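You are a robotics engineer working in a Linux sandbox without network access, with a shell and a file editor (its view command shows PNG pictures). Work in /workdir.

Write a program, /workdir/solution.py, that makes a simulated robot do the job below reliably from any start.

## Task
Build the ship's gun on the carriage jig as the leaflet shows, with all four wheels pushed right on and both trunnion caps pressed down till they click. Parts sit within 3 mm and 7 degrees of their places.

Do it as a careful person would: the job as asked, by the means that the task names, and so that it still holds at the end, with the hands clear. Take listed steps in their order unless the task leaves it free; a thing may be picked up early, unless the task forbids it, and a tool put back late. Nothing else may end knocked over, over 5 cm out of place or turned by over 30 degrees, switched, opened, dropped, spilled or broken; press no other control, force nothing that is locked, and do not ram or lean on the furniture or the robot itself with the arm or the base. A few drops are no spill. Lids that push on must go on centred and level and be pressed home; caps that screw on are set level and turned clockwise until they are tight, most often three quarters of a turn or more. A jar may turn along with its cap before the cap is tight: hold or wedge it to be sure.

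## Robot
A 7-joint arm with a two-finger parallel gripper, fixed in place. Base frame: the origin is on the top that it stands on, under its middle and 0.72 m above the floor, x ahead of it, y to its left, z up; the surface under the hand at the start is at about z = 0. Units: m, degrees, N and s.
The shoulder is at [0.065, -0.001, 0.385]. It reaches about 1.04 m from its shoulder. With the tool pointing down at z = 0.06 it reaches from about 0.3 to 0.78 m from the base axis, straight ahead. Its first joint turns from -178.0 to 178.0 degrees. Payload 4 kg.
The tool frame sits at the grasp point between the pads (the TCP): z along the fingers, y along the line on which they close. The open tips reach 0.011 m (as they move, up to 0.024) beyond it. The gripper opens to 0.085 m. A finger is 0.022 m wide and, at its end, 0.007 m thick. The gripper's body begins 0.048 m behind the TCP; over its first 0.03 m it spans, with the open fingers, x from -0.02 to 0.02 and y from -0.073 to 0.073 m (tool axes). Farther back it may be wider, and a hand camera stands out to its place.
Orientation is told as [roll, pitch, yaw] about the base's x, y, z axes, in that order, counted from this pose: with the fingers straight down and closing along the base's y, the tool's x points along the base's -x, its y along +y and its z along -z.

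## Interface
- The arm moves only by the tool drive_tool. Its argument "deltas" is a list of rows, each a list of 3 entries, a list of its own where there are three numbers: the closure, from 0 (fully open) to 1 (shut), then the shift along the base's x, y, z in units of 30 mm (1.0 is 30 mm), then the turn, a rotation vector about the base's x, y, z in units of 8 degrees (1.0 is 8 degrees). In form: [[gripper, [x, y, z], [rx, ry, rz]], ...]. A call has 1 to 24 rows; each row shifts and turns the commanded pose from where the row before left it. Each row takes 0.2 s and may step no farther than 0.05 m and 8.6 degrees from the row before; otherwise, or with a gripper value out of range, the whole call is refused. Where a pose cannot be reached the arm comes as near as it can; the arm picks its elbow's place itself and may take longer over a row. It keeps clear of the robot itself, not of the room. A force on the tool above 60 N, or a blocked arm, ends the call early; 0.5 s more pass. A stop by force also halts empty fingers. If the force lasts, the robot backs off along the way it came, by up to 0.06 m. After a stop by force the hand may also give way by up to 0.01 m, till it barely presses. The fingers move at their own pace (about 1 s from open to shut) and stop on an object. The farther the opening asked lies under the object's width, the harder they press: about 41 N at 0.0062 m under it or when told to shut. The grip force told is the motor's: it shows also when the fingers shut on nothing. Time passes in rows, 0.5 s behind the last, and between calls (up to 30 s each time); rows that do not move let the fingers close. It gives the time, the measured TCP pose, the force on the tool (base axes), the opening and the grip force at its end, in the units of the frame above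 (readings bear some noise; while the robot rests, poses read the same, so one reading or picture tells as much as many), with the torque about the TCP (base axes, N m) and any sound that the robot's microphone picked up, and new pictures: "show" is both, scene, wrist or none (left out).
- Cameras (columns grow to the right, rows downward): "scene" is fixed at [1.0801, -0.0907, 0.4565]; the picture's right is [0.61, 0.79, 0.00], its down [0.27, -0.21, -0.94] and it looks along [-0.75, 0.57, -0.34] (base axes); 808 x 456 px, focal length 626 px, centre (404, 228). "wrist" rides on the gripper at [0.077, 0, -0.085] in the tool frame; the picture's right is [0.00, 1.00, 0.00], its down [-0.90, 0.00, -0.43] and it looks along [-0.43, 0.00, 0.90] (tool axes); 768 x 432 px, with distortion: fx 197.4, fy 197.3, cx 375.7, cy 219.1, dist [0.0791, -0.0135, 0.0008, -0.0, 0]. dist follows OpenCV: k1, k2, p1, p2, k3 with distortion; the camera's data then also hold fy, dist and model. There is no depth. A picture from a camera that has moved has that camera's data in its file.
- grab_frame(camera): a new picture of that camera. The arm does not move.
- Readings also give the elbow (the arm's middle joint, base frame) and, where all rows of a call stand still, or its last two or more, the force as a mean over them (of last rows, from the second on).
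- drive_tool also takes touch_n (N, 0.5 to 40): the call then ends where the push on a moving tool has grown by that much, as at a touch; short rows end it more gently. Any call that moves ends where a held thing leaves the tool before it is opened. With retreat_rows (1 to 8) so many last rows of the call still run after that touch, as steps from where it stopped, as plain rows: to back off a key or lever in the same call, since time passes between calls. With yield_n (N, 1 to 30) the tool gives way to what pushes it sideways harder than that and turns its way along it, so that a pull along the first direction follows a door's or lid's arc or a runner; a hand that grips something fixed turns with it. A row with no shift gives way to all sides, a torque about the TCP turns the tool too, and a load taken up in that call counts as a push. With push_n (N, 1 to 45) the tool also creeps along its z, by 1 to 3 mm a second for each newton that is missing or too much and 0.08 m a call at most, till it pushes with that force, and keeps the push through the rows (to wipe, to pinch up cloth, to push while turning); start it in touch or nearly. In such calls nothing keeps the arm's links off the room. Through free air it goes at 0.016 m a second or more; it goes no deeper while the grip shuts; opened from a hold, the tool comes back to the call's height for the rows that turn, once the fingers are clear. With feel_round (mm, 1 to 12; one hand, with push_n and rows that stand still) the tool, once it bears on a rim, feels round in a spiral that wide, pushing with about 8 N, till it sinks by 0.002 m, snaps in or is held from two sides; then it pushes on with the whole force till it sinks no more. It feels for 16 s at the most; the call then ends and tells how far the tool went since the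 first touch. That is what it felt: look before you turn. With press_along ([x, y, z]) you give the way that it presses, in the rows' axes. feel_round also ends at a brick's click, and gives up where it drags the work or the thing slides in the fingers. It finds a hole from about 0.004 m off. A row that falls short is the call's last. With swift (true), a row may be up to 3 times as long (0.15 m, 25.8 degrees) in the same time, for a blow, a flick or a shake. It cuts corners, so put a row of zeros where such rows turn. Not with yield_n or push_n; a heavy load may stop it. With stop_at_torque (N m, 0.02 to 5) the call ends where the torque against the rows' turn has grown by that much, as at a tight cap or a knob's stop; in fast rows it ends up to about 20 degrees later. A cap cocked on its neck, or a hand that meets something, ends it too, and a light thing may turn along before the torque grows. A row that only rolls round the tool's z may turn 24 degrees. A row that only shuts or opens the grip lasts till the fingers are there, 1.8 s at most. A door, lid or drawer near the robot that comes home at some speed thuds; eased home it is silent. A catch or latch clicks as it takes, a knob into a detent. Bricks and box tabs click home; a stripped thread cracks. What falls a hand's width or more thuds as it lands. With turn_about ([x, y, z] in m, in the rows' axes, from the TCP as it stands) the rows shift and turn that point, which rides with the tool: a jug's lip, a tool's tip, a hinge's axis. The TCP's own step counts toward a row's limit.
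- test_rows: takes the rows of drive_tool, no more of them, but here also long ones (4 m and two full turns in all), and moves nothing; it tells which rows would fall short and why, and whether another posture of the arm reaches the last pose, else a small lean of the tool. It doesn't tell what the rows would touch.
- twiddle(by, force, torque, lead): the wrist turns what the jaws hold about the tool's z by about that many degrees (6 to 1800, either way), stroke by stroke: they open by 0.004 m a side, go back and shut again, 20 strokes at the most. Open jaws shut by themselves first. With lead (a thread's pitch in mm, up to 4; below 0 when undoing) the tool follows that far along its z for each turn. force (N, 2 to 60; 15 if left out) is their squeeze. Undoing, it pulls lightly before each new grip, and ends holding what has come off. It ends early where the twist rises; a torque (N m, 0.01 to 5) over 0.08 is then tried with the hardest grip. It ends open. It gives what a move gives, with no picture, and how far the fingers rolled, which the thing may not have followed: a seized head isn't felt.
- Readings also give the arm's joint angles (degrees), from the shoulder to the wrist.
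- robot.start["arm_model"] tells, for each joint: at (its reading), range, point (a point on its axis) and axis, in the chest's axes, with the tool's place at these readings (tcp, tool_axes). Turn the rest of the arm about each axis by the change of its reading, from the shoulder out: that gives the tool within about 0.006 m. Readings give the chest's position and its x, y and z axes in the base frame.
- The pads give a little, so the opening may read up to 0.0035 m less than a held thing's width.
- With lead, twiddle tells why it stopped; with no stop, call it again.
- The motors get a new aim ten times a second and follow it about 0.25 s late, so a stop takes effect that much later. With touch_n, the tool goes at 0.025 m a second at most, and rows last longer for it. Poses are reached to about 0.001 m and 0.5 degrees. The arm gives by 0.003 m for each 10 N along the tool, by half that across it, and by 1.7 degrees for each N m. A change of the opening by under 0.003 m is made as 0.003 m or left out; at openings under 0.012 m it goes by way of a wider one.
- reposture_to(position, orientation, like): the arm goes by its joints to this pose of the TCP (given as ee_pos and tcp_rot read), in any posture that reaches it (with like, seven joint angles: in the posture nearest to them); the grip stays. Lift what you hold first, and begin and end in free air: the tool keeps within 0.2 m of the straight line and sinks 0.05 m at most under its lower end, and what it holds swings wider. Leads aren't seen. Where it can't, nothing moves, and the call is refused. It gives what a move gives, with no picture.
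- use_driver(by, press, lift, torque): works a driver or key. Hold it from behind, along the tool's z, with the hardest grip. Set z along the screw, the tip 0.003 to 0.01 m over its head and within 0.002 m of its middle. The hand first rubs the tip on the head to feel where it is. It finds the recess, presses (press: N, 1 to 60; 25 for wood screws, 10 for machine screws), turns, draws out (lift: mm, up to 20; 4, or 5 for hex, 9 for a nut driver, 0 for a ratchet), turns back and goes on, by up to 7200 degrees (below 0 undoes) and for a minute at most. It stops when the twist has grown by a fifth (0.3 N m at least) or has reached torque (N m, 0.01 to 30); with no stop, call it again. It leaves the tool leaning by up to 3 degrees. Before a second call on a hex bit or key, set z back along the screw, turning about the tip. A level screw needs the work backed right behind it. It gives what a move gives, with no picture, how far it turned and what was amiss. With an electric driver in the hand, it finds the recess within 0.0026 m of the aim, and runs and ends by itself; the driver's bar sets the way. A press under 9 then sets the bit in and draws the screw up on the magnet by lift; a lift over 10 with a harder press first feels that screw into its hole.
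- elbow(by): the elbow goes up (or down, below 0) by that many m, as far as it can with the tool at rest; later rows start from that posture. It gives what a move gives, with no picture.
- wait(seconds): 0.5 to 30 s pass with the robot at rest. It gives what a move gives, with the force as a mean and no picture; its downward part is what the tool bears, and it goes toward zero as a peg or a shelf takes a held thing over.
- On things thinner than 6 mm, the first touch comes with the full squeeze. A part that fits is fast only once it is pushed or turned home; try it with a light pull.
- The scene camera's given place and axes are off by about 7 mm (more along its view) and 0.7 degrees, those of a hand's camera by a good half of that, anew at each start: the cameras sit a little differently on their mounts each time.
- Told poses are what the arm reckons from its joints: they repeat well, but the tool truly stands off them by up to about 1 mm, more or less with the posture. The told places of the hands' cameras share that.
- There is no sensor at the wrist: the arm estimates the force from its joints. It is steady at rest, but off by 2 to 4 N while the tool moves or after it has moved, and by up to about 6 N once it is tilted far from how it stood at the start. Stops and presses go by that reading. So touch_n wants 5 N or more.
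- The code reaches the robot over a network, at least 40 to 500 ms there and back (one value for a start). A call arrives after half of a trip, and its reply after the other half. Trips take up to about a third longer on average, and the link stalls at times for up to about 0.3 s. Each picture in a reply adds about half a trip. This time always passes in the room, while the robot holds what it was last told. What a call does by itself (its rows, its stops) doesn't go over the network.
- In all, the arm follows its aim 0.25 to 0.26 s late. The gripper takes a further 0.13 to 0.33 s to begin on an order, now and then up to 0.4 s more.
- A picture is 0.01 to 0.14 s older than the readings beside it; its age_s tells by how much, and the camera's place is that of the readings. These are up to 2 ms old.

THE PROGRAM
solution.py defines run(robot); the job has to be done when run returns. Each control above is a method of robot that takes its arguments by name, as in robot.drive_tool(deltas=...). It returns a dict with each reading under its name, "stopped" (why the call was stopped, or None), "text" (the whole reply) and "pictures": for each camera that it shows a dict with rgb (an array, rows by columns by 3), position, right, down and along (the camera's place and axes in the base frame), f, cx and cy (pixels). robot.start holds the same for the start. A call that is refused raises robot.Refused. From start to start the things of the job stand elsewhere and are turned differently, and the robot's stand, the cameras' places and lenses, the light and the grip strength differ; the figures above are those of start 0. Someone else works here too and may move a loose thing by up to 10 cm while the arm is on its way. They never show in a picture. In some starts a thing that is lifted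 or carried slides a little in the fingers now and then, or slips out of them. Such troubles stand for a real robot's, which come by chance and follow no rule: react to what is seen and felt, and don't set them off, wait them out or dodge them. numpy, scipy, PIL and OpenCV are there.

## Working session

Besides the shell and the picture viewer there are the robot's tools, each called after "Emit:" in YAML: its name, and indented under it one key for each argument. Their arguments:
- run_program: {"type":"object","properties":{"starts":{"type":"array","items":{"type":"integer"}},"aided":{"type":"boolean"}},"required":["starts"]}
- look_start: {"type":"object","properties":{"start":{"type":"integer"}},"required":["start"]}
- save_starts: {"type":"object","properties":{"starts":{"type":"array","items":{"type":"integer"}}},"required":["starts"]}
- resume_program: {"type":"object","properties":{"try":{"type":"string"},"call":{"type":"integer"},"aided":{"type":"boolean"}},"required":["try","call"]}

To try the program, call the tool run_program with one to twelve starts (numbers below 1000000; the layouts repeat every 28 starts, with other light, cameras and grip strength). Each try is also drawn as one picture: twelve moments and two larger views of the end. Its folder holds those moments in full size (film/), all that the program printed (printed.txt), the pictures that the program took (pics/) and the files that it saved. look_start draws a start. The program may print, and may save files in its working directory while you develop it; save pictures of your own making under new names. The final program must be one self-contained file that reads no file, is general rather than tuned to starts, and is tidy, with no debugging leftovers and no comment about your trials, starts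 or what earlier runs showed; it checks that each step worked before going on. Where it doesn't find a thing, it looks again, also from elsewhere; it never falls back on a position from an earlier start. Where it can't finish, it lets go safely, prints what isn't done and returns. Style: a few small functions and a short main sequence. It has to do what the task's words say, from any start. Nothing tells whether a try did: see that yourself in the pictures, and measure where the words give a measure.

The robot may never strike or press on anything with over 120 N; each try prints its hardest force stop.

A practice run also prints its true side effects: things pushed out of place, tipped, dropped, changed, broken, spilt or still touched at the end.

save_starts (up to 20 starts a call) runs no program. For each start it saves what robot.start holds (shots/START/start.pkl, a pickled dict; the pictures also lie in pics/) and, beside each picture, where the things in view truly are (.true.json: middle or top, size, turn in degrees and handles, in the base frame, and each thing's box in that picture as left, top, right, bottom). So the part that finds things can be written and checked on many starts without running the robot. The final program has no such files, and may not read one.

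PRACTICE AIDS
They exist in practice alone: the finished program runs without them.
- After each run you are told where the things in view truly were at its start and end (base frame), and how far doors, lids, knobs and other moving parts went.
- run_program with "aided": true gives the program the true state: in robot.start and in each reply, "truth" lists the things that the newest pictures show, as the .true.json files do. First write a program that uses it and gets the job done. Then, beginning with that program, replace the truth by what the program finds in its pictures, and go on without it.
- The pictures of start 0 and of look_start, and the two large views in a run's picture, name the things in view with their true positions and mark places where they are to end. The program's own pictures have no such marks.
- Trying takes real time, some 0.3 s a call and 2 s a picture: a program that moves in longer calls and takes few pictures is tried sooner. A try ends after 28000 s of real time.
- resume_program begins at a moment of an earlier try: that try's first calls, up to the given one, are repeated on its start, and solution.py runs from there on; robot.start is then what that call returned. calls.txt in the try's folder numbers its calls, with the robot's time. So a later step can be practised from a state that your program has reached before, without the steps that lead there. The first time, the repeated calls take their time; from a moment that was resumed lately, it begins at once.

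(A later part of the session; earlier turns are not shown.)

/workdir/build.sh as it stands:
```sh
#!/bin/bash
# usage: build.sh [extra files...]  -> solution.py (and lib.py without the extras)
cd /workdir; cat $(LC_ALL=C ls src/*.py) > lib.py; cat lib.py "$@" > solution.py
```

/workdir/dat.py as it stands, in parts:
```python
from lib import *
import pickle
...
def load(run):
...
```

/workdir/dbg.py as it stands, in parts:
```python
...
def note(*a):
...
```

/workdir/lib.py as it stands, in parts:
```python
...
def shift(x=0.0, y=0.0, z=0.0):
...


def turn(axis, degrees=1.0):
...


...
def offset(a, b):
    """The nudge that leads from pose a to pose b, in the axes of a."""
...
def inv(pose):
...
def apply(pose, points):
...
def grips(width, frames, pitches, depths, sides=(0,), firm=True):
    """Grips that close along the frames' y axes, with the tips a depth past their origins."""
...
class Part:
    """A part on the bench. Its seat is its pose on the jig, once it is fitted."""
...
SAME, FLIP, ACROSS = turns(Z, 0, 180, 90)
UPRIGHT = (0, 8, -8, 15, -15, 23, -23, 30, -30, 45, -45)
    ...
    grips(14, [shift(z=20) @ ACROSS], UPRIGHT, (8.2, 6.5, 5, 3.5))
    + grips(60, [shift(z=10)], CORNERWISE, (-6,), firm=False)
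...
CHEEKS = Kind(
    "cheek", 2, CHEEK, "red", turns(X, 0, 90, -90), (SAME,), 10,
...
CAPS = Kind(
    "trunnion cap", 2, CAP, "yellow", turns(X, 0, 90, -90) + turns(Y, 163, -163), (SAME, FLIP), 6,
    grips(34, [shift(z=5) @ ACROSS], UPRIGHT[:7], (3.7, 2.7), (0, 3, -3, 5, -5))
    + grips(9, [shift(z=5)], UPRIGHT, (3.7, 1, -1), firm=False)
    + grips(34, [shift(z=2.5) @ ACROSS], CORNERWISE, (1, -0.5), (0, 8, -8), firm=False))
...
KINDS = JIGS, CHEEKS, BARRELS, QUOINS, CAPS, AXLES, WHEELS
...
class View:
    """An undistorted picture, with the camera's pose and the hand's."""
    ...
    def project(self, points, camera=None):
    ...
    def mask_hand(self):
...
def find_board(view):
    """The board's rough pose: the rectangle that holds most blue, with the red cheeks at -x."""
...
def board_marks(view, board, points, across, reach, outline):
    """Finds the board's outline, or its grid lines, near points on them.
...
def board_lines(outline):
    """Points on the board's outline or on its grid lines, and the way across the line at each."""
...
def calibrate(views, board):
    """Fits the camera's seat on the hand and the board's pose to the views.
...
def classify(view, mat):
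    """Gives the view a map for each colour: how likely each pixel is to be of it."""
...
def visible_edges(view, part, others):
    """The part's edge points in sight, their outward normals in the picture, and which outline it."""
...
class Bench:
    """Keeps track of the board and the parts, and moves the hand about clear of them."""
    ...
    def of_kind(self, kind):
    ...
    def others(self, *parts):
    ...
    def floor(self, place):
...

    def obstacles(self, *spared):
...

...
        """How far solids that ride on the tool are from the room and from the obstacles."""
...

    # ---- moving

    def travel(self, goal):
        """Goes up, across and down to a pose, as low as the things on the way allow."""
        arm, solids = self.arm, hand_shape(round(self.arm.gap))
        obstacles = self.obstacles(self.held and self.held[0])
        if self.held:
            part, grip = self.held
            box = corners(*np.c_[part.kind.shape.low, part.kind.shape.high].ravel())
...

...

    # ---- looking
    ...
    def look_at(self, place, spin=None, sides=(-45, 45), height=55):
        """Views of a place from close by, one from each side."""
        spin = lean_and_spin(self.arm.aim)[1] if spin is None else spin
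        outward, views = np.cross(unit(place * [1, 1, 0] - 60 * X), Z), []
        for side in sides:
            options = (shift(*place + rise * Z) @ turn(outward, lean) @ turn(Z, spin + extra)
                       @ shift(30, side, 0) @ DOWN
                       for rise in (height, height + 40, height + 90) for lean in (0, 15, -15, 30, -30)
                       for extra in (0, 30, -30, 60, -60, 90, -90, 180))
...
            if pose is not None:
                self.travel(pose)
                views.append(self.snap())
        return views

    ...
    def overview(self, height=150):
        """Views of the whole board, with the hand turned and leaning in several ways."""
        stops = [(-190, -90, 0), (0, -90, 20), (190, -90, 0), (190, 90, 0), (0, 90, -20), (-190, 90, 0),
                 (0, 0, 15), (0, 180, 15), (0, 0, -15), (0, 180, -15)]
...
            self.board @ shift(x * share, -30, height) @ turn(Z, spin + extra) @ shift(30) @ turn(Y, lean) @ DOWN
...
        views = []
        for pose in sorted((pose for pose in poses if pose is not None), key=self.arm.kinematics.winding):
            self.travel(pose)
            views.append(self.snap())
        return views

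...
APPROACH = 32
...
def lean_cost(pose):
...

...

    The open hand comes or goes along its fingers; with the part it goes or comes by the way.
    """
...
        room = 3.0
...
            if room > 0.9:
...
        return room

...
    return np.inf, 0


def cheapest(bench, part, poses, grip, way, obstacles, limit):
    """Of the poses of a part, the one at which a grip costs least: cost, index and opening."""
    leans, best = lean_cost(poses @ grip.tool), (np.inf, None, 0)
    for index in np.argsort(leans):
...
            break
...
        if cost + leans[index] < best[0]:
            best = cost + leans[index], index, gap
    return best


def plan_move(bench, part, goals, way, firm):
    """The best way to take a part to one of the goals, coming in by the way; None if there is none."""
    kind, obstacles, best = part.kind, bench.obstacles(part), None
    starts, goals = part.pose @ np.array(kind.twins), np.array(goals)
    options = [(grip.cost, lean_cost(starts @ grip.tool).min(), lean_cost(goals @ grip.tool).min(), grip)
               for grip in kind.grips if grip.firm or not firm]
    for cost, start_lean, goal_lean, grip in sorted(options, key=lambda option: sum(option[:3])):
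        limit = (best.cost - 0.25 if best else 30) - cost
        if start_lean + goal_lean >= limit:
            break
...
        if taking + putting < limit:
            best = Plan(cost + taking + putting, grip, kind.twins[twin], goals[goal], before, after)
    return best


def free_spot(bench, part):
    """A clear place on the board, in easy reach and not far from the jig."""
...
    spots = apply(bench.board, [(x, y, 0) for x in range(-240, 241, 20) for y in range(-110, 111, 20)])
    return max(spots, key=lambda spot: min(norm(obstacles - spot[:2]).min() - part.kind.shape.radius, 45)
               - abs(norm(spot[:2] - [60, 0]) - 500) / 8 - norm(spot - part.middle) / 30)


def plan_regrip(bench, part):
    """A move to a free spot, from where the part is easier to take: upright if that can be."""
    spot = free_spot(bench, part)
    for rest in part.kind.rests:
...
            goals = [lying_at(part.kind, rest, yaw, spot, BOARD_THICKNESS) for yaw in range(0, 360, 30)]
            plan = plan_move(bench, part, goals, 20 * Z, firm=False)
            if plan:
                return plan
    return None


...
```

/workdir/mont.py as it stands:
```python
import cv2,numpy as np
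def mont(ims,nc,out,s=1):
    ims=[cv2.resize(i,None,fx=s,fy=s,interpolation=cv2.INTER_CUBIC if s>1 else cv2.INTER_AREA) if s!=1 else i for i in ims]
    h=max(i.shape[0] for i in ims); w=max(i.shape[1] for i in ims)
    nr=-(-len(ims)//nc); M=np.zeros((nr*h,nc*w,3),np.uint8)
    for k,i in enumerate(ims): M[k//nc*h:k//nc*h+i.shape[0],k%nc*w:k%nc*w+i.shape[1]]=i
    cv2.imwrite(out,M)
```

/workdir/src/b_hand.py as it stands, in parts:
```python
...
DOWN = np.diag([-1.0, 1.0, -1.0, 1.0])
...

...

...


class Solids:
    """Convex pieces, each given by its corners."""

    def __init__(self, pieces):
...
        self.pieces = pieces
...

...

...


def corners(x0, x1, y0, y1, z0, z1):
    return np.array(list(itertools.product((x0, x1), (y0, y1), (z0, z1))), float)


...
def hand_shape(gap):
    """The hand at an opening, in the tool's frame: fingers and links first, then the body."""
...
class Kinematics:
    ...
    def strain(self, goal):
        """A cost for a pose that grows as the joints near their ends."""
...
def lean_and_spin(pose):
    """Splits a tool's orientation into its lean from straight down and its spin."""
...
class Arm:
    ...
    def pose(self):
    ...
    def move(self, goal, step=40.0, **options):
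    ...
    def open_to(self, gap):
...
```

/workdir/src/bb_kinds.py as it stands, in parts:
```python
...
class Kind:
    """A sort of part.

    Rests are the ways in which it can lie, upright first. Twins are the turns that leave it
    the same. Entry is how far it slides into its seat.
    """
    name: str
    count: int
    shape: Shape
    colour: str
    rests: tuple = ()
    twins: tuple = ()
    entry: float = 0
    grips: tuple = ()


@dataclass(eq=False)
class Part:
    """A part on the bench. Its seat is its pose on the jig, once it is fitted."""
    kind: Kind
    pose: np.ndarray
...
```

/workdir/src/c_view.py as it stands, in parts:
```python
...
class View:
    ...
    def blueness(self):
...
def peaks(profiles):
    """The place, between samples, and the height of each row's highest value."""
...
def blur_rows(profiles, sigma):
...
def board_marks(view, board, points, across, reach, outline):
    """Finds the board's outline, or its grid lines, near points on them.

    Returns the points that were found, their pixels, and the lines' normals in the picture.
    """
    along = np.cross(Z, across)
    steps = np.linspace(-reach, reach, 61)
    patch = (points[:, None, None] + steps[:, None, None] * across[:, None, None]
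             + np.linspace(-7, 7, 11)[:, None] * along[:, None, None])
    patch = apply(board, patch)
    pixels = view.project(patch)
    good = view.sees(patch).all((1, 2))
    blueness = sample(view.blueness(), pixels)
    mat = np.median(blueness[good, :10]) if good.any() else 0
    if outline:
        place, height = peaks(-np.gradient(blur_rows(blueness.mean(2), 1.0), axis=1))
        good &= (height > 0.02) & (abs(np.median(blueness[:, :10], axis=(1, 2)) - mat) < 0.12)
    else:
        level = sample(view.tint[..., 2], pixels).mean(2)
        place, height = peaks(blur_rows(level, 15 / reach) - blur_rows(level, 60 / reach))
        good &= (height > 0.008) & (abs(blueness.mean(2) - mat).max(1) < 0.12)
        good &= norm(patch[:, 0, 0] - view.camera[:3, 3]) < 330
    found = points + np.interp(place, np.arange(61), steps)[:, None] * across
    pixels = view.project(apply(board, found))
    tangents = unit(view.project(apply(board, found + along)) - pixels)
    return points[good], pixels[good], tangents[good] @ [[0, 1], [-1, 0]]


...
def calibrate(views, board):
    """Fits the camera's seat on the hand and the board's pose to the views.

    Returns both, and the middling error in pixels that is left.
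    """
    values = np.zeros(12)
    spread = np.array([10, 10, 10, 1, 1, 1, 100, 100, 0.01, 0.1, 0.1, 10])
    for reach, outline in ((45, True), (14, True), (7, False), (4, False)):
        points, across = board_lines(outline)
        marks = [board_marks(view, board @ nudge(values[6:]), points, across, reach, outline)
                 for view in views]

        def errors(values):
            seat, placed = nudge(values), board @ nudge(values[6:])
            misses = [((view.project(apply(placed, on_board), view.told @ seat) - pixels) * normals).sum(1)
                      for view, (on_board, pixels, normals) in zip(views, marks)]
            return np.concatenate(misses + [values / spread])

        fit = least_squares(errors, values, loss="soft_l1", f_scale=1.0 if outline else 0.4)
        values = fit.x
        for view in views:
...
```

```bash
cd /workdir && export OMP_NUM_THREADS=1 OPENBLAS_NUM_THREADS=1 && python3 - <<'E'
p='/workdir/src/b_hand.py'; s=open(p).read()
old=s[s.index('class Solids:'):s.index('def corners(')]
new='''class Cloud:
    """Points, sorted into cells so that the far ones are soon passed over."""

    def __init__(self, points, cell=14.0):
        keys = np.floor(points / cell) @ [1e6, 1e3, 1]
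        order = np.argsort(keys)
        self.points = points[order]
        self.cells = [*np.unique(keys[order], return_index=True)[1], len(points)]
        self.samples, self.span = self.points[self.cells[:-1]], cell * 3 ** 0.5


class Solids:
    """Convex pieces, each given by its corners."""

    def __init__(self, pieces):
        planes = [np.unique(ConvexHull(piece).equations.round(5), axis=0) for piece in pieces]
        most = max(map(len, planes))
        self.planes = np.stack([np.resize(p, (most, 4)) for p in planes], 1).reshape(-1, 4)
        self.pieces = pieces
        spokes = [(a + b) / 2 for piece in pieces for a, b in itertools.product(piece, piece)]
        self.points = np.unique(np.round(spokes, 2), axis=0)

    def distances(self, points, pose=np.eye(4)):
        """How far each point is from the pieces at a pose, negative inside."""
        planes = (self.planes @ inv(pose)).astype(np.float32)
        heights = planes[:, :3] @ points.T.astype(np.float32)
        heights += planes[:, 3:]
        return heights.reshape(-1, len(self.pieces), len(points)).max(0).min(0)

    def distance(self, cloud, pose, enough):
        """How far a cloud is from the pieces at a pose, if that is less than enough."""
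        rough = self.distances(cloud.samples, pose)
        close = np.flatnonzero(rough < min(rough.min(), enough) + cloud.span)
        if len(close) == 0 or rough.min() < 0:
            return rough.min()
        points = np.vstack([cloud.points[cloud.cells[k]:cloud.cells[k + 1]] for k in close])
        return self.distances(points, pose).min()


'''
s=s.replace(old,new); open(p,'w').write(s)

p='/workdir/src/e_bench.py'; s=open(p).read()
old=s[s.index('    def obstacles(self'):s.index('    # ---- moving')]
new='''    def obstacles(self, *spared):
        return Cloud(np.vstack([apply(part.pose, part.kind.shape.hull) for part in self.others(*spared)]))

    def clearance(self, tool, solids, obstacles, enough=15):
        """How far solids that ride on the tool are from the room and from the obstacles."""
        room = self.room.distances(apply(tool, solids.points)).min()
        return room if room < 0 else min(room, solids.distance(obstacles, tool, enough))

'''
s=s.replace(old,new)
s=s.replace('''    def usable(self, tool, margin=15):
        return (self.arm.kinematics.strain(tool) < 2
                and self.clearance(tool, hand_shape(round(self.arm.gap)), self.obstacles()) > margin)
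''','''    def first_usable(self, poses):
        """The first of some poses that is in easy reach and well clear of everything, if any."""
        hand, obstacles = hand_shape(round(self.arm.gap)), self.obstacles()
        return next((pose for pose in poses if self.clearance(pose, hand, obstacles) > 15
                     and self.arm.kinematics.strain(pose) < 2), None)
''')
s=s.replace("pose = next(filter(self.usable, options), None)","pose = self.first_usable(options)")
s=s.replace('''        poses = [next(filter(self.usable, (
            self.board @ shift(x * share, -30, height) @ turn(Z, spin + extra) @ shift(30) @ turn(Y, lean) @ DOWN
            for share in (1, 0.75, 0.5) for extra in (0, 30, -30))), None) for x, spin, lean in stops]''','''        poses = [self.first_usable(
            self.board @ shift(x * share, -30, height) @ turn(Z, spin + extra) @ shift(30) @ turn(Y, lean) @ DOWN
            for share in (1, 0.75, 0.5) for extra in (0, 30, -30)) for x, spin, lean in stops]''')
open(p,'w').write(s)

p='/workdir/src/f_job.py'; s=open(p).read()
old=s[s.index('def pose_cost('):s.index('def plan_move(')]
new='''def pose_cost(bench, part, pose, grip, way, obstacles):
    """The cost of gripping a part at a pose, and the opening to use there.

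    The open hand comes or goes along its fingers; with the part it goes or comes by the way.
    """
    def least_room(gap, tools):
        room = 3.0
        for tool in tools:
            if room > 0.9:
                room = min(room, bench.clearance(tool, hand_shape(round(gap)), obstacles, room))
        return room

    tool, kinematics = pose @ grip.tool, bench.arm.kinematics
    along_fingers = [tool @ shift(z=-APPROACH * t) for t in (0, 0.4, 1)]
    along_way = [shift(*way * t) @ tool for t in (0, 0.4, 1)]
    if all(map(kinematics.within_reach, along_fingers + along_way)):
        shut = least_room(grip.width, along_way)
        for spare in (14, 9, 6) if shut > 0.9 else ():
            room = min(shut, least_room(grip.width + spare, along_fingers))
            if room > min(shut - 0.3, 0.3 + spare / 9):
                return 0.6 * (3 - room) + (14 - spare) / 8 + kinematics.strain(tool), grip.width + spare
    return np.inf, 0


def cheapest(bench, part, poses, grip, way, obstacles, limit):
    """Of the poses of a part, the one at which a grip costs least: cost, index and opening."""
    leans, best = lean_cost(poses @ grip.tool), (np.inf, None, 0)
    for index in np.argsort(leans):
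        if leans[index] >= min(limit, best[0] - 0.2, 11):
            break
        cost, gap = pose_cost(bench, part, poses[index], grip, way, obstacles)
        if cost + leans[index] < best[0]:
            best = cost + leans[index], index, gap
    return best


'''
s=s.replace(old,new)
s=s.replace("best.cost - 0.1 if","best.cost - 0.25 if")
s=s.replace('''        taking, twin, before = cheapest(bench, part, starts, grip, 20 * Z, obstacles, limit - goal_lean)
        putting, goal, after = cheapest(bench, part, goals, grip, way, obstacles, limit - taking)
''','''        putting, goal, after = cheapest(bench, part, goals, grip, way, obstacles, limit - start_lean)
        taking, twin, before = cheapest(bench, part, starts, grip, 20 * Z, obstacles, limit - putting)
''')
s=s.replace("obstacles = bench.obstacles(part)[:, :2]","obstacles = bench.obstacles(part).samples[:, :2]")
s=s.replace("if rest is part.kind.rests[0] or rest[2, 2] > part.pose[2, 2] + 0.3:","if rest[2, 2] > part.pose[2, 2] - 0.3:")
open(p,'w').write(s)

p='/workdir/src/bb_kinds.py'; s=open(p).read()
s=s.replace("(-6,), firm=False))\nCHEEKS","(-6,), firm=False)\n    + grips(17, [shift(z=11.5) @ turn(Y, a) @ ACROSS for a in (90, -90)], UPRIGHT, (4, 1), firm=False))\nCHEEKS")
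open(p,'w').write(s)
E
sed -i 's/b.room.distance(apply(C@R@shift(\*-k.shape.middle),k.shape.hull))/b.room.distances(apply(C@R@shift(*-k.shape.middle),k.shape.hull)).min()/' t_plan.py
./build.sh dbg.py; python3 - <<'E'
from lib import *
# own-collision of every grip (open hand)
for k in KINDS:
    bad=[(g.width,round(float(hand_shape(round(g.width+9)).distances(k.shape.hull,g.tool).min()),1)) for g in k.grips]
    print(k.name,len(bad),sorted(set(b for b in bad if b[1]<1)))
E
python3 t_plan.py 0 2 4 8
```

```text
jig 0 []
cheek 264 []
barrel 726 [(25, -3.6), (25, -3.5), (25, -3.4), (25, -0.9), (25, -0.8), (25, 0.8), (26.5, -13.3), (26.5, -13.2), (26.5, -13.0), (26.5, -12.5), (26.5, -12.3), (26.5, -12.2), (26.5, -11.8), (26.5, -11.7), (26.5, -11.6)]
quoin 272 []
trunnion cap 302 []
axletree 192 []
wheel 124 []
0: ax:0.7/0/0 ax:0.7/0/0 ch:0.0/0/0 ch:0.0/0/0 wh:1.7/10/10 wh:2.3/0/15 wh:2.2/10/10 wh:3.4/18/10 qu:0.6/0/0 ba:0.3/0/0 Rtr:4.1/15/15 tr:2.0/0/0 Rtr:5.5/15/15 tr:2.0/0/0 6s
2: ax:0.7/0/0 Rax:1.8/0/0 Rax:12.5/45/45 ax:0.7/0/0 ch:0.0/0/0 ch:0.2/0/0 wh:1.6/10/10 wh:2.2/10/10 wh:2.2/10/10 wh:3.4/18/10 qu:0.6/0/0 ba:0.3/0/0 Rtr:4.1/15/15 tr:2.0/0/0 Rtr:4.8/15/15 tr:2.0/0/0 7s
4: ax:7.0/23/23 Rax:7.8/35/35 ax:0.7/0/0 ch:0.0/0/0 ch:0.0/0/0 wh:2.3/10/10 wh:1.8/0/15 wh:2.2/10/10 Rwh:16.1/45/45 wh:1.4/0/15 qu:0.6/0/0 ba:0.3/0/0 tr:1.6/0/0 tr:1.6/0/0 5s
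8: ax:3.3/15/15 Rax:12.7/45/45 Rax:15.4/35/55 ax:0.7/0/0 ch:0.1/0/0 ch:0.4/8/8 wh:2.3/10/10 wh:2.2/10/10 wh:1.7/10/10 wh:3.0/15/15 qu:0.6/0/0 ba:0.3/0/0 Rtr:3.1/8/8 tr:2.0/0/0 Rtr:4.1/15/15 tr:2.0/0/0 7s
```

```bash
cd /workdir && export OMP_NUM_THREADS=1 OPENBLAS_NUM_THREADS=1 && python3 - <<'E'
p='/workdir/src/bb_kinds.py'; s=open(p).read()
s=s.replace('''    grips: tuple = ()

''','''    grips: tuple = ()

    def __post_init__(self):
        self.grips = [grip for grip in self.grips
                      if hand_shape(round(grip.width + 6)).distances(self.shape.hull, grip.tool).min() > 0.5]

''')
open(p,'w').write(s)
E
./build.sh dbg.py; time python3 -c "import solution"; printf 'runs/\nshots/\nv/\npics/\nstart0/\n__pycache__\n*.pkl\n' > .gitignore; git add -A >/dev/null; git -c user.name=a -c user.email=a@a commit -qm first
```

```text
real	0m1.033s
user	0m0.970s
sys	0m0.060s
bash: git: command not found
bash: git: command not found
```

Emit:
run_program:
  starts: [7]
  aided: true

```text
start 7: the program ran to its end; ended at 39 s after 24 calls; force stops 0; side effects: none; picture: runs/011_start7/film.png
truly, at the start (base frame, m): axletree middle [0.362, 0.24, 0.019], turned 67.0 degrees; carriage cheek middle [0.18, 0.234, 0.036], turned 90.0 degrees; axletree middle [0.274, 0.154, 0.019], turned 172.0 degrees; carriage cheek middle [0.235, 0.234, 0.036], turned 90.0 degrees; carriage wheel middle [0.33, 0.59, 0.024], turned 90.0 degrees; carriage wheel middle [0.275, 0.686, 0.024], turned -108.0 degrees; carriage wheel middle [0.385, 0.59, 0.024], turned 90.0 degrees; carriage wheel middle [0.416, 0.66, 0.024], turned 86.0 degrees; quoin middle [0.445, 0.241, 0.021], turned -147.0 degrees; gun barrel middle [0.21, 0.673, 0.028], turned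 90.0 degrees; trunnion cap middle [0.33, 0.725, 0.021], turned 90.0 degrees; trunnion cap middle [0.385, 0.725, 0.021], turned 90.0 degrees; gun carriage leaflet middle [-0.033, 0.433, 0.133], turned 91.0 degrees; carriage jig middle [0.255, 0.45, 0.027], turned 90.0 degrees; gun carriage board middle [0.29, 0.45, 0.014], turned 90.0 degrees
truly, at the end (base frame, m): axletree middle [0.362, 0.24, 0.019], turned 67.0 degrees; carriage cheek middle [0.18, 0.234, 0.036], turned 90.0 degrees; axletree middle [0.274, 0.154, 0.019], turned 172.0 degrees; carriage cheek middle [0.235, 0.234, 0.036], turned 90.0 degrees; carriage wheel middle [0.33, 0.59, 0.024], turned 90.0 degrees; carriage wheel middle [0.275, 0.686, 0.024], turned -108.0 degrees; carriage wheel middle [0.385, 0.59, 0.024], turned 90.0 degrees; carriage wheel middle [0.416, 0.66, 0.024], turned 86.0 degrees; quoin middle [0.445, 0.241, 0.021], turned -147.0 degrees; gun barrel middle [0.21, 0.673, 0.028], turned 90.0 degrees; trunnion cap middle [0.33, 0.725, 0.021], turned 90.0 degrees; trunnion cap middle [0.385, 0.725, 0.021], turned 90.0 degrees; gun carriage board middle [0.29, 0.45, 0.014], turned 90.0 degrees; carriage jig middle [0.255, 0.45, 0.027], turned 90.0 degrees; gun carriage leaflet middle [-0.033, 0.433, 0.133], turned 91.0 degrees
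Traceback (most recent call last):
  File "solution.py", line 1408, in run
    _run(Spy(robot))
    ~~~~^^^^^^^^^^^^
  File "solution.py", line 1359, in run
    bench.survey()
    ~~~~~~~~~~~~^^
  File "solution.py", line 1117, in survey
    raise Unfinished("the camera could not be calibrated on the board")
<run_path>.Unfinished: the camera could not be calibrated on the board

real 26 cpu 6 calls 24 pics 11
```

```bash
cd /workdir && rm -f .gitignore && export OMP_NUM_THREADS=1 OPENBLAS_NUM_THREADS=1 && cat > lg.py <<'E'
from lib import *
import lib,pickle,glob,sys
from mont import mont
lib.note=lambda *a:None
KN={k.name:k for k in KINDS}
class Log:
    def __init__(s,run):
        s.dir=sorted(glob.glob(f'runs/{run}*'))[-1]
        d=pickle.load(open(s.dir+'/x_log.pkl','rb')); s.__dict__.update(d)
    def view(s,k,raw=False):
        h=s.shots[k]; p=dict(h['pic']); p['rgb']=cv2.imdecode(p['rgb'],1)
        v=View(p,h['tool'],h['gap'])
        if not raw: v.camera=v.told@s.seat
        v.mask_hand()
        if s.mat is not None and not raw: classify(v,s.mat)
        v.parts=[Part(KN[n],P,st) for n,P,st in h['parts']]; v.held=h['held']; v.truth=h['truth']
        if v.held: v.parts[v.held[0]].pose=v.tool@inv(v.held[1])
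        return v
def draw(v,parts,c=None,half=(70,70),s=3,gamma=0.7):
    im=v.rgb.clip(0,255).astype(np.uint8)[...,::-1]; half=np.array(half)
    if c is None: o=np.zeros(2,int)
    else:
        u=v.project(c).round().astype(int).clip(0,[767,431]); o=u-half
        im=np.pad(im,((300,300),(300,300),(0,0)))[o[1]+300:o[1]+300+2*half[1],o[0]+300:o[0]+300+2*half[0]]
    im=cv2.resize(im,None,fx=s,fy=s,interpolation=cv2.INTER_CUBIC)
    im=(255*(im/255.)**gamma).astype(np.uint8)
    for p in parts:
        _,px,n,out=visible_edges(v,p,[q for q in parts if q is not p])
        for q,oo in zip(((px-o+0.5)*s-0.5).round().astype(int),out):
            if 0<=q[0]<im.shape[1] and 0<=q[1]<im.shape[0]: im[q[1],q[0]]=(0,255,0) if oo else (255,255,0)
    return im
def show(run,ks,nc=3,out='v/a.png',half=(130,100),s=2,over=True,at=(0,0,20)):
    L=Log(run); ims=[]
    for k in ks:
        v=L.view(k); im=draw(v,v.parts if over else [],None if half is None else apply(v.tool,at),half or (0,0),s)
        cv2.putText(im,str(k),(3,15),0,.55,(0,255,255),1); ims.append(im)
    mont(ims,nc,out)
E
python3 - <<'E'
from lg import *
L=Log('011'); V=[L.view(k,True) for k in range(11)]
b=find_board(V[0]); print(offset(SAME,b).round(1))
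s,b2,e=calibrate(V,b); print(offset(SAME,s).round(1),offset(SAME,b2).round(1),e)
show('011',range(0,11,2),3,half=None,s=0.6)
E
```

```text
[288. 432.   9.   0.   0.  90.]
[  1.1 -14.3 -17.9   0.4  -0.3   0.3] [3.106e+02 4.484e+02 9.000e+00 1.000e-01 2.000e-01 8.990e+01] 0.5075443869710238
```

View /workdir/v/a.png

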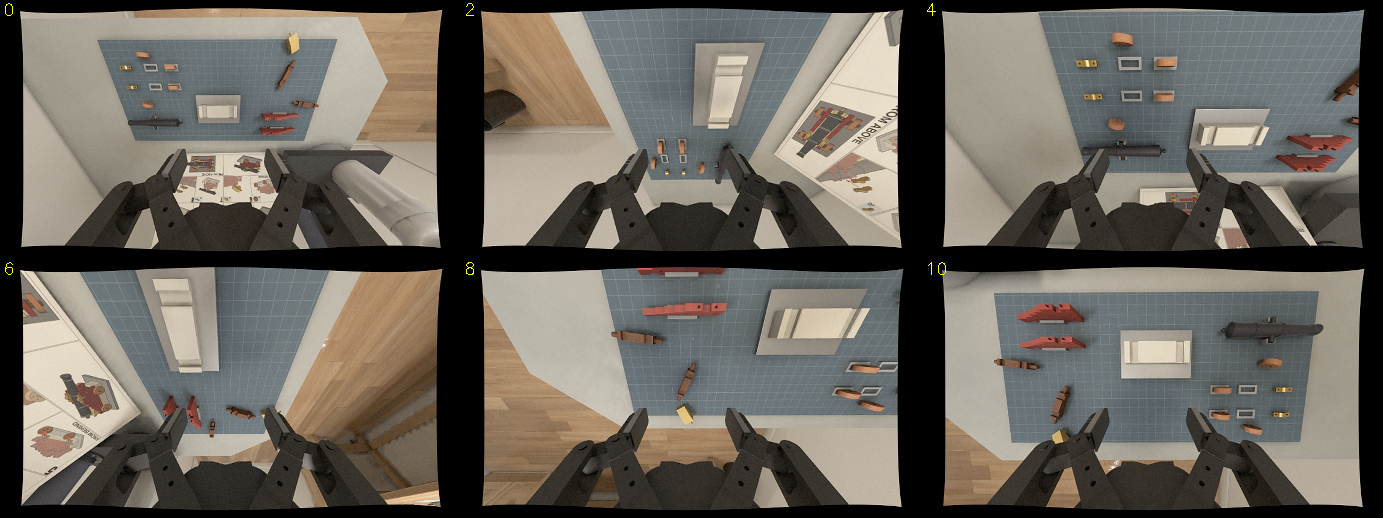

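```bash
cd /workdir && export OMP_NUM_THREADS=1 OPENBLAS_NUM_THREADS=1 && cat > /tmp/t.py <<'E'
from lg import *
L=Log('011'); V=[L.view(k,True) for k in range(11)]
b=find_board(V[0])
ls=lib.least_squares
def spy(f,x,**k):
    r=ls(f,x,**k); print(len(r.fun),r.nfev,r.x.round(1),np.percentile(abs(r.fun),[25,50,75,90]).round(2)); return r
lib.least_squares=spy
calibrate(V,b)
pts,ac=board_lines(True); ims=[]
for v in V[::2]:
    v.camera=v.told
    im=v.rgb.clip(0,255).astype(np.uint8)[...,::-1].copy()
    for q in v.project(apply(b,pts)): cv2.circle(im,tuple(q.clip(-9,999).astype(int)),1,(0,0,255))
    for q in board_marks(v,b,pts,ac,45,True)[1]: cv2.circle(im,tuple(q.astype(int)),2,(0,255,0))
    ims.append(im)
mont(ims,2,'v/a.png',0.9)
E
PYTHONPATH=. python3 /tmp/t.py
```

```text
Traceback (most recent call last):
  File "/tmp/t.py", line 1, in <module>
    from lg import *
  File "/workdir/lg.py", line 1, in <module>
    from lib import *
  File "/workdir/lib.py", line 10, in <module>
    import cv2
ModuleNotFoundError: No module named 'cv2'
```

View /workdir/v/a.png

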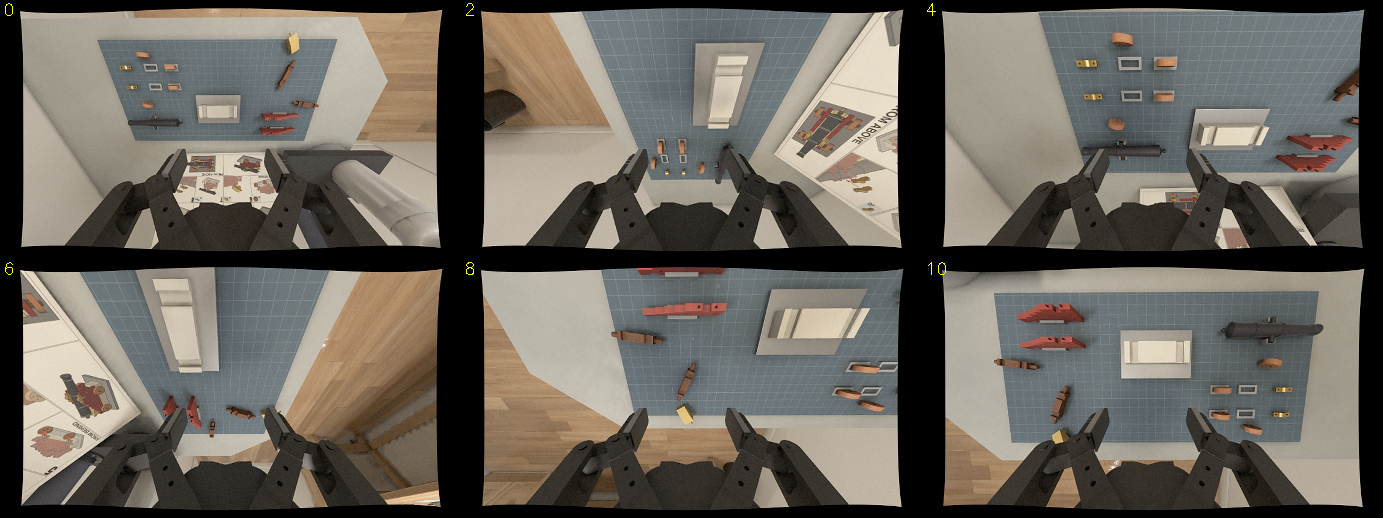

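```bash
cd /workdir && export OMP_NUM_THREADS=1 OPENBLAS_NUM_THREADS=1 && python3 - < /tmp/t.py
```

```text
384 21 [ -2.  -23.5 -12.3  -2.   -0.    0.5  21.  -16.3  -0.   -1.6   0.8  -0.1] [ 1.28  4.6  10.35 19.47]
224 13 [ -1.5 -25.8 -14.8  -1.7  -0.3   0.8  17.9 -14.9  -0.   -1.9   0.5  -0.5] [0.49 1.52 3.37 7.88]
2776 28 [  1.  -17.1 -15.9   0.1  -0.5   0.6  16.9 -21.   -0.    0.5   0.4  -0.5] [0.52 1.07 2.29 5.27]
2803 27 [  1.1 -14.3 -17.9   0.4  -0.3   0.3  16.4 -22.6  -0.    0.2   0.   -0.1] [0.19 0.51 1.27 2.04]
```

View /workdir/v/a.png

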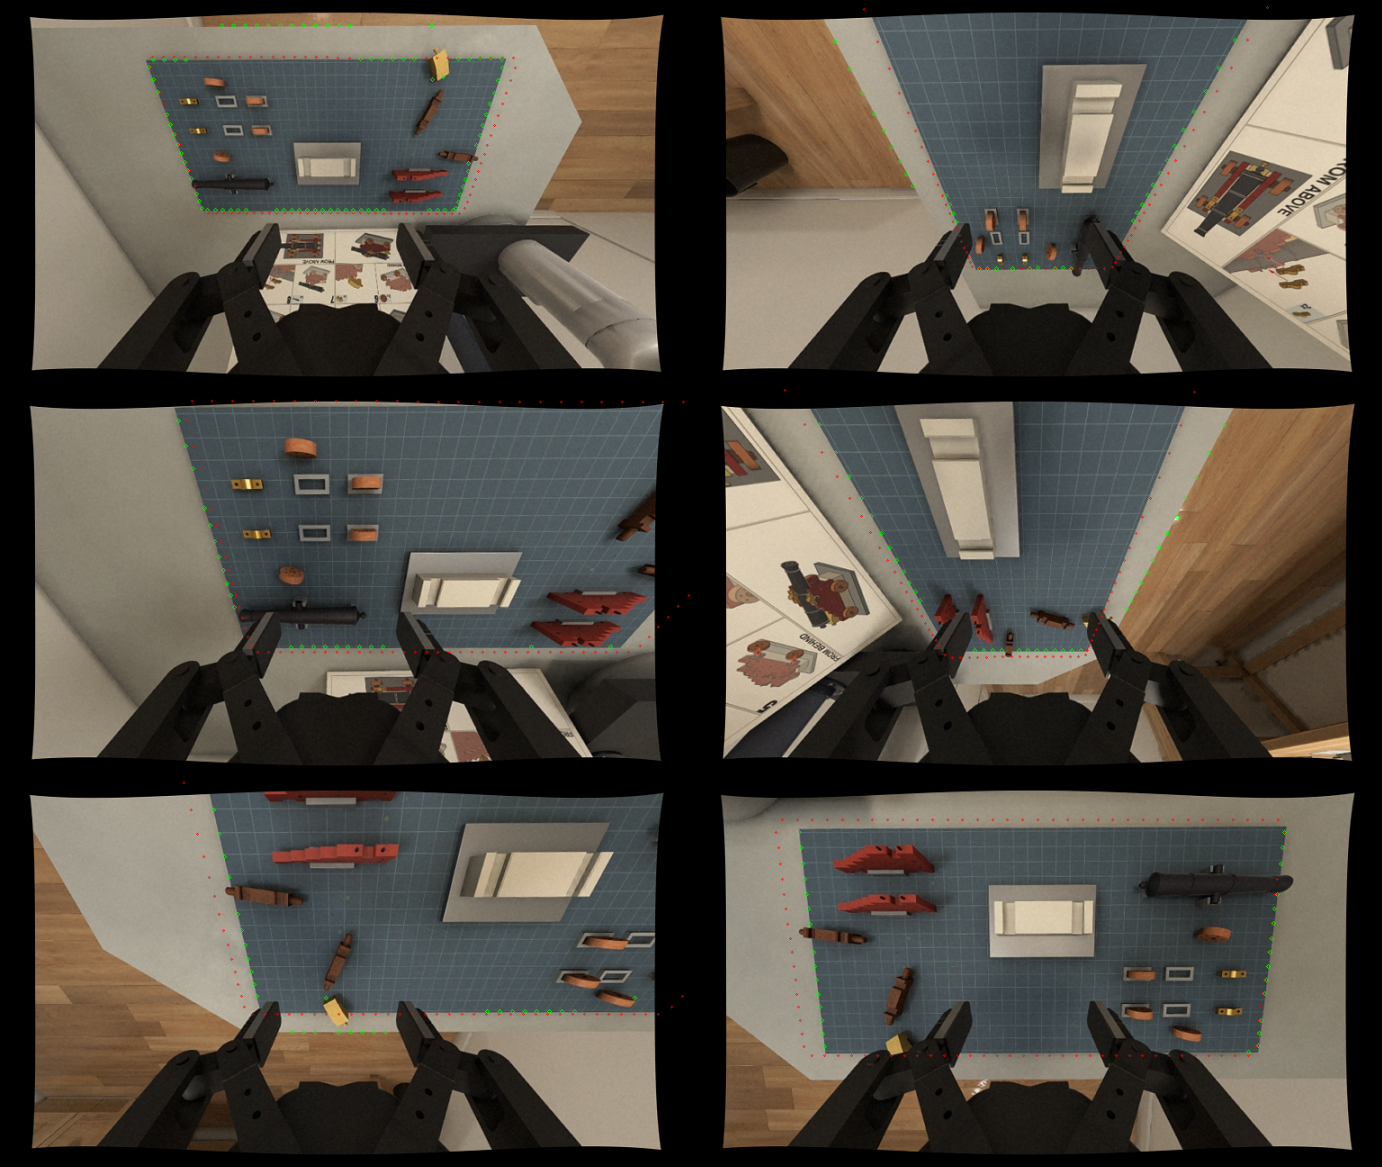

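```bash
cd /workdir && export OMP_NUM_THREADS=1 OPENBLAS_NUM_THREADS=1 && python3 - <<'E'
p='/workdir/src/c_view.py'; s=open(p).read()
s=s.replace('''        place, height = peaks(-np.gradient(blur_rows(blueness.mean(2), 1.0), axis=1))
        good &= (height > 0.02) &''','''        on_mat = blueness.clip(mat - 0.27, mat - 0.05).mean(2)
        place, height = peaks(-np.gradient(blur_rows(on_mat, 1.0), axis=1))
        good &= (height > 0.015) &''')
s=s.replace("((45, True), (14, True), (7, False), (4, False))","((45, True), (25, True), (12, True), (7, False), (4, False))")
open(p,'w').write(s)
E
./build.sh dbg.py; sed -i '/^pts,ac/,$d' /tmp/t.py; cat >> /tmp/t.py <<'E'
import dat
for r in ('009_start2','009_start4','009_start5'): dat.load(r)
E
python3 - < /tmp/t.py
```

```text
384 52 [  0.8   3.2 -11.3  -0.   -0.3   0.2  16.4  -2.6   0.   -0.1   0.2  -0. ] [0.09 0.28 0.43 0.61]
488 5 [  0.9   2.7 -11.8  -0.1  -0.3   0.2  16.5  -2.8  -0.   -0.1   0.2  -0. ] [0.12 0.26 0.44 0.63]
467 4 [  0.9   3.  -11.9  -0.   -0.3   0.2  16.6  -2.7  -0.   -0.1   0.2  -0. ] [0.11 0.26 0.43 0.67]
3136 18 [  0.9   1.9 -10.6  -0.1  -0.3   0.2  16.3  -2.7   0.   -0.    0.1  -0.1] [0.08 0.17 0.28 0.4 ]
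3313 4 [  0.9   1.9 -10.7  -0.1  -0.3   0.2  16.3  -2.6   0.   -0.    0.1  -0.1] [0.08 0.18 0.29 0.41]
372 8 [-0.   3.1 -0.9 -0.2  0.   0.1  2.2 -1.5 -0.  -0.1  0.1 -0.2] [0.09 0.21 0.35 0.61]
443 8 [ 0.1  2.9 -1.2 -0.2  0.   0.1  2.2 -1.6 -0.  -0.   0.1 -0.1] [0.1  0.22 0.39 0.55]
412 5 [ 0.1  3.8 -1.1 -0.   0.   0.1  2.1 -1.8 -0.   0.   0.  -0.1] [0.09 0.2  0.36 0.51]
3218 20 [ 0.   2.6  0.1 -0.2  0.1  0.1  2.  -1.7  0.   0.  -0.  -0.1] [0.06 0.13 0.22 0.34]
3399 4 [ 0.   2.6  0.1 -0.2  0.1  0.1  2.  -1.7  0.   0.  -0.  -0.1] [0.06 0.13 0.23 0.34]
389 15 [ 0.9  0.1 -5.3 -0.3  0.3 -0.2 -0.4  0.5 -0.   0.   0.  -0.2] [0.09 0.2  0.37 0.62]
460 5 [ 1.  -0.2 -5.5 -0.3  0.3 -0.2 -0.5  0.4 -0.   0.   0.  -0.1] [0.11 0.26 0.41 0.55]
428 4 [ 1.   0.2 -5.5 -0.2  0.3 -0.3 -0.4  0.5 -0.   0.   0.  -0.1] [0.11 0.22 0.41 0.57]
3198 17 [ 0.6 -1.  -4.3 -0.3  0.3 -0.3 -0.2  0.6  0.   0.   0.  -0. ] [0.07 0.14 0.24 0.36]
3370 6 [ 0.7 -0.9 -4.4 -0.3  0.3 -0.3 -0.2  0.6  0.1  0.   0.  -0. ] [0.07 0.14 0.24 0.36]
373 10 [ 2.3 -0.7  0.8  0.4 -0.3 -0.1  0.7  3.2 -0.   0.   0.1  0. ] [0.09 0.18 0.38 0.85]
466 5 [ 2.3 -0.6  0.6  0.5 -0.3 -0.1  0.6  2.9 -0.   0.1  0.1  0.1] [0.09 0.22 0.4  0.75]
412 5 [ 2.3  0.1  0.8  0.6 -0.3 -0.1  0.4  3.  -0.   0.1  0.1  0. ] [0.12 0.24 0.41 0.56]
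3217 19 [ 2.4 -1.4  2.2  0.5 -0.3 -0.1  0.3  3.4  0.  -0.1  0.1 -0. ] [0.08 0.16 0.27 0.38]
3407 4 [ 2.4 -1.4  2.1  0.5 -0.3 -0.1  0.3  3.4  0.  -0.1  0.1 -0. ] [0.08 0.17 0.27 0.38]
```

```bash
cd /workdir && export OMP_NUM_THREADS=1 OPENBLAS_NUM_THREADS=1 && cat > tmp_touch.py <<'E'

_survey = Bench.survey
def survey(self):
    _survey(self)
    note('seat', offset(SAME, self.camera_seat), offset(SAME, self.board))
    arm = self.arm; arm.open_to(0)
    spot = free_spot(self, self.of_kind(CAPS)[0])
    T = shift(*spot) @ turn(Z, lean_and_spin(arm.aim)[1]) @ DOWN
    self.travel(shift(z=45) @ T)
    for z in (27, 26, 25, 24, 23, 22, 21, 20):
        arm.move(shift(z=z) @ T, 4); note('touch', z, (arm.pose - T)[:3, 3], arm.force, arm.gap)
    arm.move(shift(z=60) @ T); arm.open_to(50)
Bench.survey = survey
E
./build.sh dbg.py tmp_touch.py
```

```text
(no output)
```

Emit:
run_program:
  starts: [7]
  aided: true

```text
start 7: the program ran to its end; ended at 385 s after 266 calls; force stops 0; side effects: none; picture: runs/012_start7/film.png
truly, at the start (base frame, m): axletree middle [0.362, 0.24, 0.019], turned 67.0 degrees; carriage cheek middle [0.18, 0.234, 0.036], turned 90.0 degrees; axletree middle [0.274, 0.154, 0.019], turned 172.0 degrees; carriage cheek middle [0.235, 0.234, 0.036], turned 90.0 degrees; carriage wheel middle [0.33, 0.59, 0.024], turned 90.0 degrees; carriage wheel middle [0.275, 0.686, 0.024], turned -108.0 degrees; carriage wheel middle [0.385, 0.59, 0.024], turned 90.0 degrees; carriage wheel middle [0.416, 0.66, 0.024], turned 86.0 degrees; quoin middle [0.445, 0.241, 0.021], turned -147.0 degrees; gun barrel middle [0.21, 0.673, 0.028], turned 90.0 degrees; trunnion cap middle [0.33, 0.725, 0.021], turned 90.0 degrees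; trunnion cap middle [0.385, 0.725, 0.021], turned 90.0 degrees; gun carriage leaflet middle [-0.033, 0.433, 0.133], turned 91.0 degrees; carriage jig middle [0.255, 0.45, 0.027], turned 90.0 degrees; gun carriage board middle [0.29, 0.45, 0.014], turned 90.0 degrees
truly, at the end (base frame, m): axletree middle [0.221, 0.5, 0.055], turned 103.0 degrees; carriage cheek middle [0.168, 0.422, 0.023], turned 173.0 degrees; axletree middle [0.228, 0.405, 0.046], turned 89.0 degrees; carriage cheek middle [0.172, 0.438, 0.014], turned 126.0 degrees; carriage wheel middle [0.28, 0.404, 0.035], turned 90.0 degrees; carriage wheel middle [0.179, 0.519, 0.014], turned 102.0 degrees; carriage wheel middle [0.365, 0.499, 0.014], turned 173.0 degrees; carriage wheel middle [0.416, 0.66, 0.025], turned 86.0 degrees; quoin middle [0.244, 0.402, 0.065], turned 98.0 degrees; gun barrel middle [0.265, 0.495, 0.061], turned 69.0 degrees; trunnion cap middle [0.33, 0.725, 0.021], turned 90.0 degrees; trunnion cap middle [0.385, 0.725, 0.021], turned 90.0 degrees; carriage jig middle [0.255, 0.45, 0.027], turned 90.0 degrees; gun carriage board middle [0.29, 0.45, 0.014], turned 90.0 degrees; gun carriage leaflet middle [-0.033, 0.433, 0.133], turned 91.0 degrees
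ed quoin [ 0.5  0.6  0.2 -0.2 -0.0  0.3] 21.80 38.00
223 p58  settle [-1.5 -0.6  0.1]
224 p59  in hand [ 2.3 -0.1  1.5 -0.0 -2.5 -0.1] 0.64
224 p59  jig [ 1.2 -1.3 -0.0 -0.0  0.0 -2.1]
225 p59  settle [-1.3 -0.3 -0.5]
226 p59  in 16 [ 1.7 -2.2 18.8] [ 0.3 -0.8  0.1] [1.3 3.0 6.5] None None
227 p59  in 9.00 [ 0.6 -1.4 13.5] [ 0.1 -0.8  0.0] [ 1.7  0.4 11.1] None None
228 p59  in 2 [0.6 0.0 6.6] [-0.1 -0.8 -0.2] [-0.1  1.6 12.6] None None
229 p59  in 0 [1.2 0.1 5.3] [-0.1 -0.9 -0.2] [-1.1  0.2 14.5] None None
230 p59  in -2 [1.0 0.3 4.5] [-0.0 -0.9 -0.2] [-1.4 -1.1 16.8] None None
231 p59  !! time: 330.5 | ee_pos: [0.2432, 0.3889, 0.0896] | tcp_rot: [0.0, -8.3, 84.5] | contact_force: [0.4, -0.6, -0.7] | torque: [-0.12, 0.01, 0.01] | finger_gap: 0.0218 | gripper_force: 38.0 | joint angles: [90.5, 49.3, 4
231 p59  in -4 [-0.6 -0.5  1.8] [-0.0 -0.3 -0.1] [ 0.4 -0.6 -0.7] stopped in row 1: the force on the tool changed by as much as was asked; the commanded pose now lies on the row's line, as far along as the tool got None
239 p61  seated [-1.3 -3.1  6.8 -7.0 -8.0 11.7] 0.69 jig [-2.2  1.7  0.0  0.0 -0.0 -0.2]
239 p61  plan barrel 0.32 [ 59.5   0.0 -16.0   0.0   0.0 180.0] 40.50 40.50
247 p64  settle [-1.4 -0.4  1.6]
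249 p64  picked barrel [ 1.3  1.1  0.8 -0.1  0.3  0.0] 27.40 31.80
252 p64  settle [-1.0 -0.7  0.7]
253 p65  in hand [-0.7  0.3 -0.1 -0.1 -0.1 -0.8] 0.56
253 p65  jig [-1.1  0.7 -0.0 -0.0  0.0  0.7]
254 p65  settle [-0.5 -1.0  1.1]
255 p65  in 13 [ 0.5 -0.5 12.1] [0.2 0.1 0.1] [ 1.1 -0.4 -1.7] None None
256 p65  in 7.50 [ 1.0 -1.0  6.6] [0.2 0.1 0.1] [ 0.8  1.2 -0.7] None None
257 p65  in 2 [ 0.8 -1.0  1.1] [0.2 0.1 0.1] [ 0.0  0.7 -1.1] None None
258 p65  in 0 [ 1.2 -0.9  0.1] [0.2 0.1 0.1] [-0.8  0.8 -0.7] None None
259 p65  in -2 [ 1.3 -1.0 -1.3] [0.2 0.1 0.1] [0.7 1.1 1.1] None None
260 p65  in -4 [ 1.5 -1.0 -1.8] [-0.1  0.2  0.1] [1.2 1.5 4.1] None None
266 p67  seated [-1.1  0.0 -0.5 -2.1 -4.0 -0.7] 0.09 jig [ 0.6 -1.6  0.0 -0.0  0.0 -2.2]
Traceback (most recent call last):
  File "solution.py", line 1409, in run
    _run(Spy(robot))
    ~~~~^^^^^^^^^^^^
  File "solution.py", line 1375, in run
    fit_part(bench, CAPS, shift(36, y, 82), Z)
    ~~~~~~~~^^^^^^^^^^^^^^^^^^^^^^^^^^^^^^^^^^
  File "solution.py", line 1334, in fit_part
    note("regrip", plan.cost, offset(DOWN, plan.grip.tool), plan.open_before, plan.open_after)
                   ^^^^^^^^^
AttributeError: 'NoneType' object has no attribute 'cost'

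real 397 cpu 37 calls 266 pics 67
```

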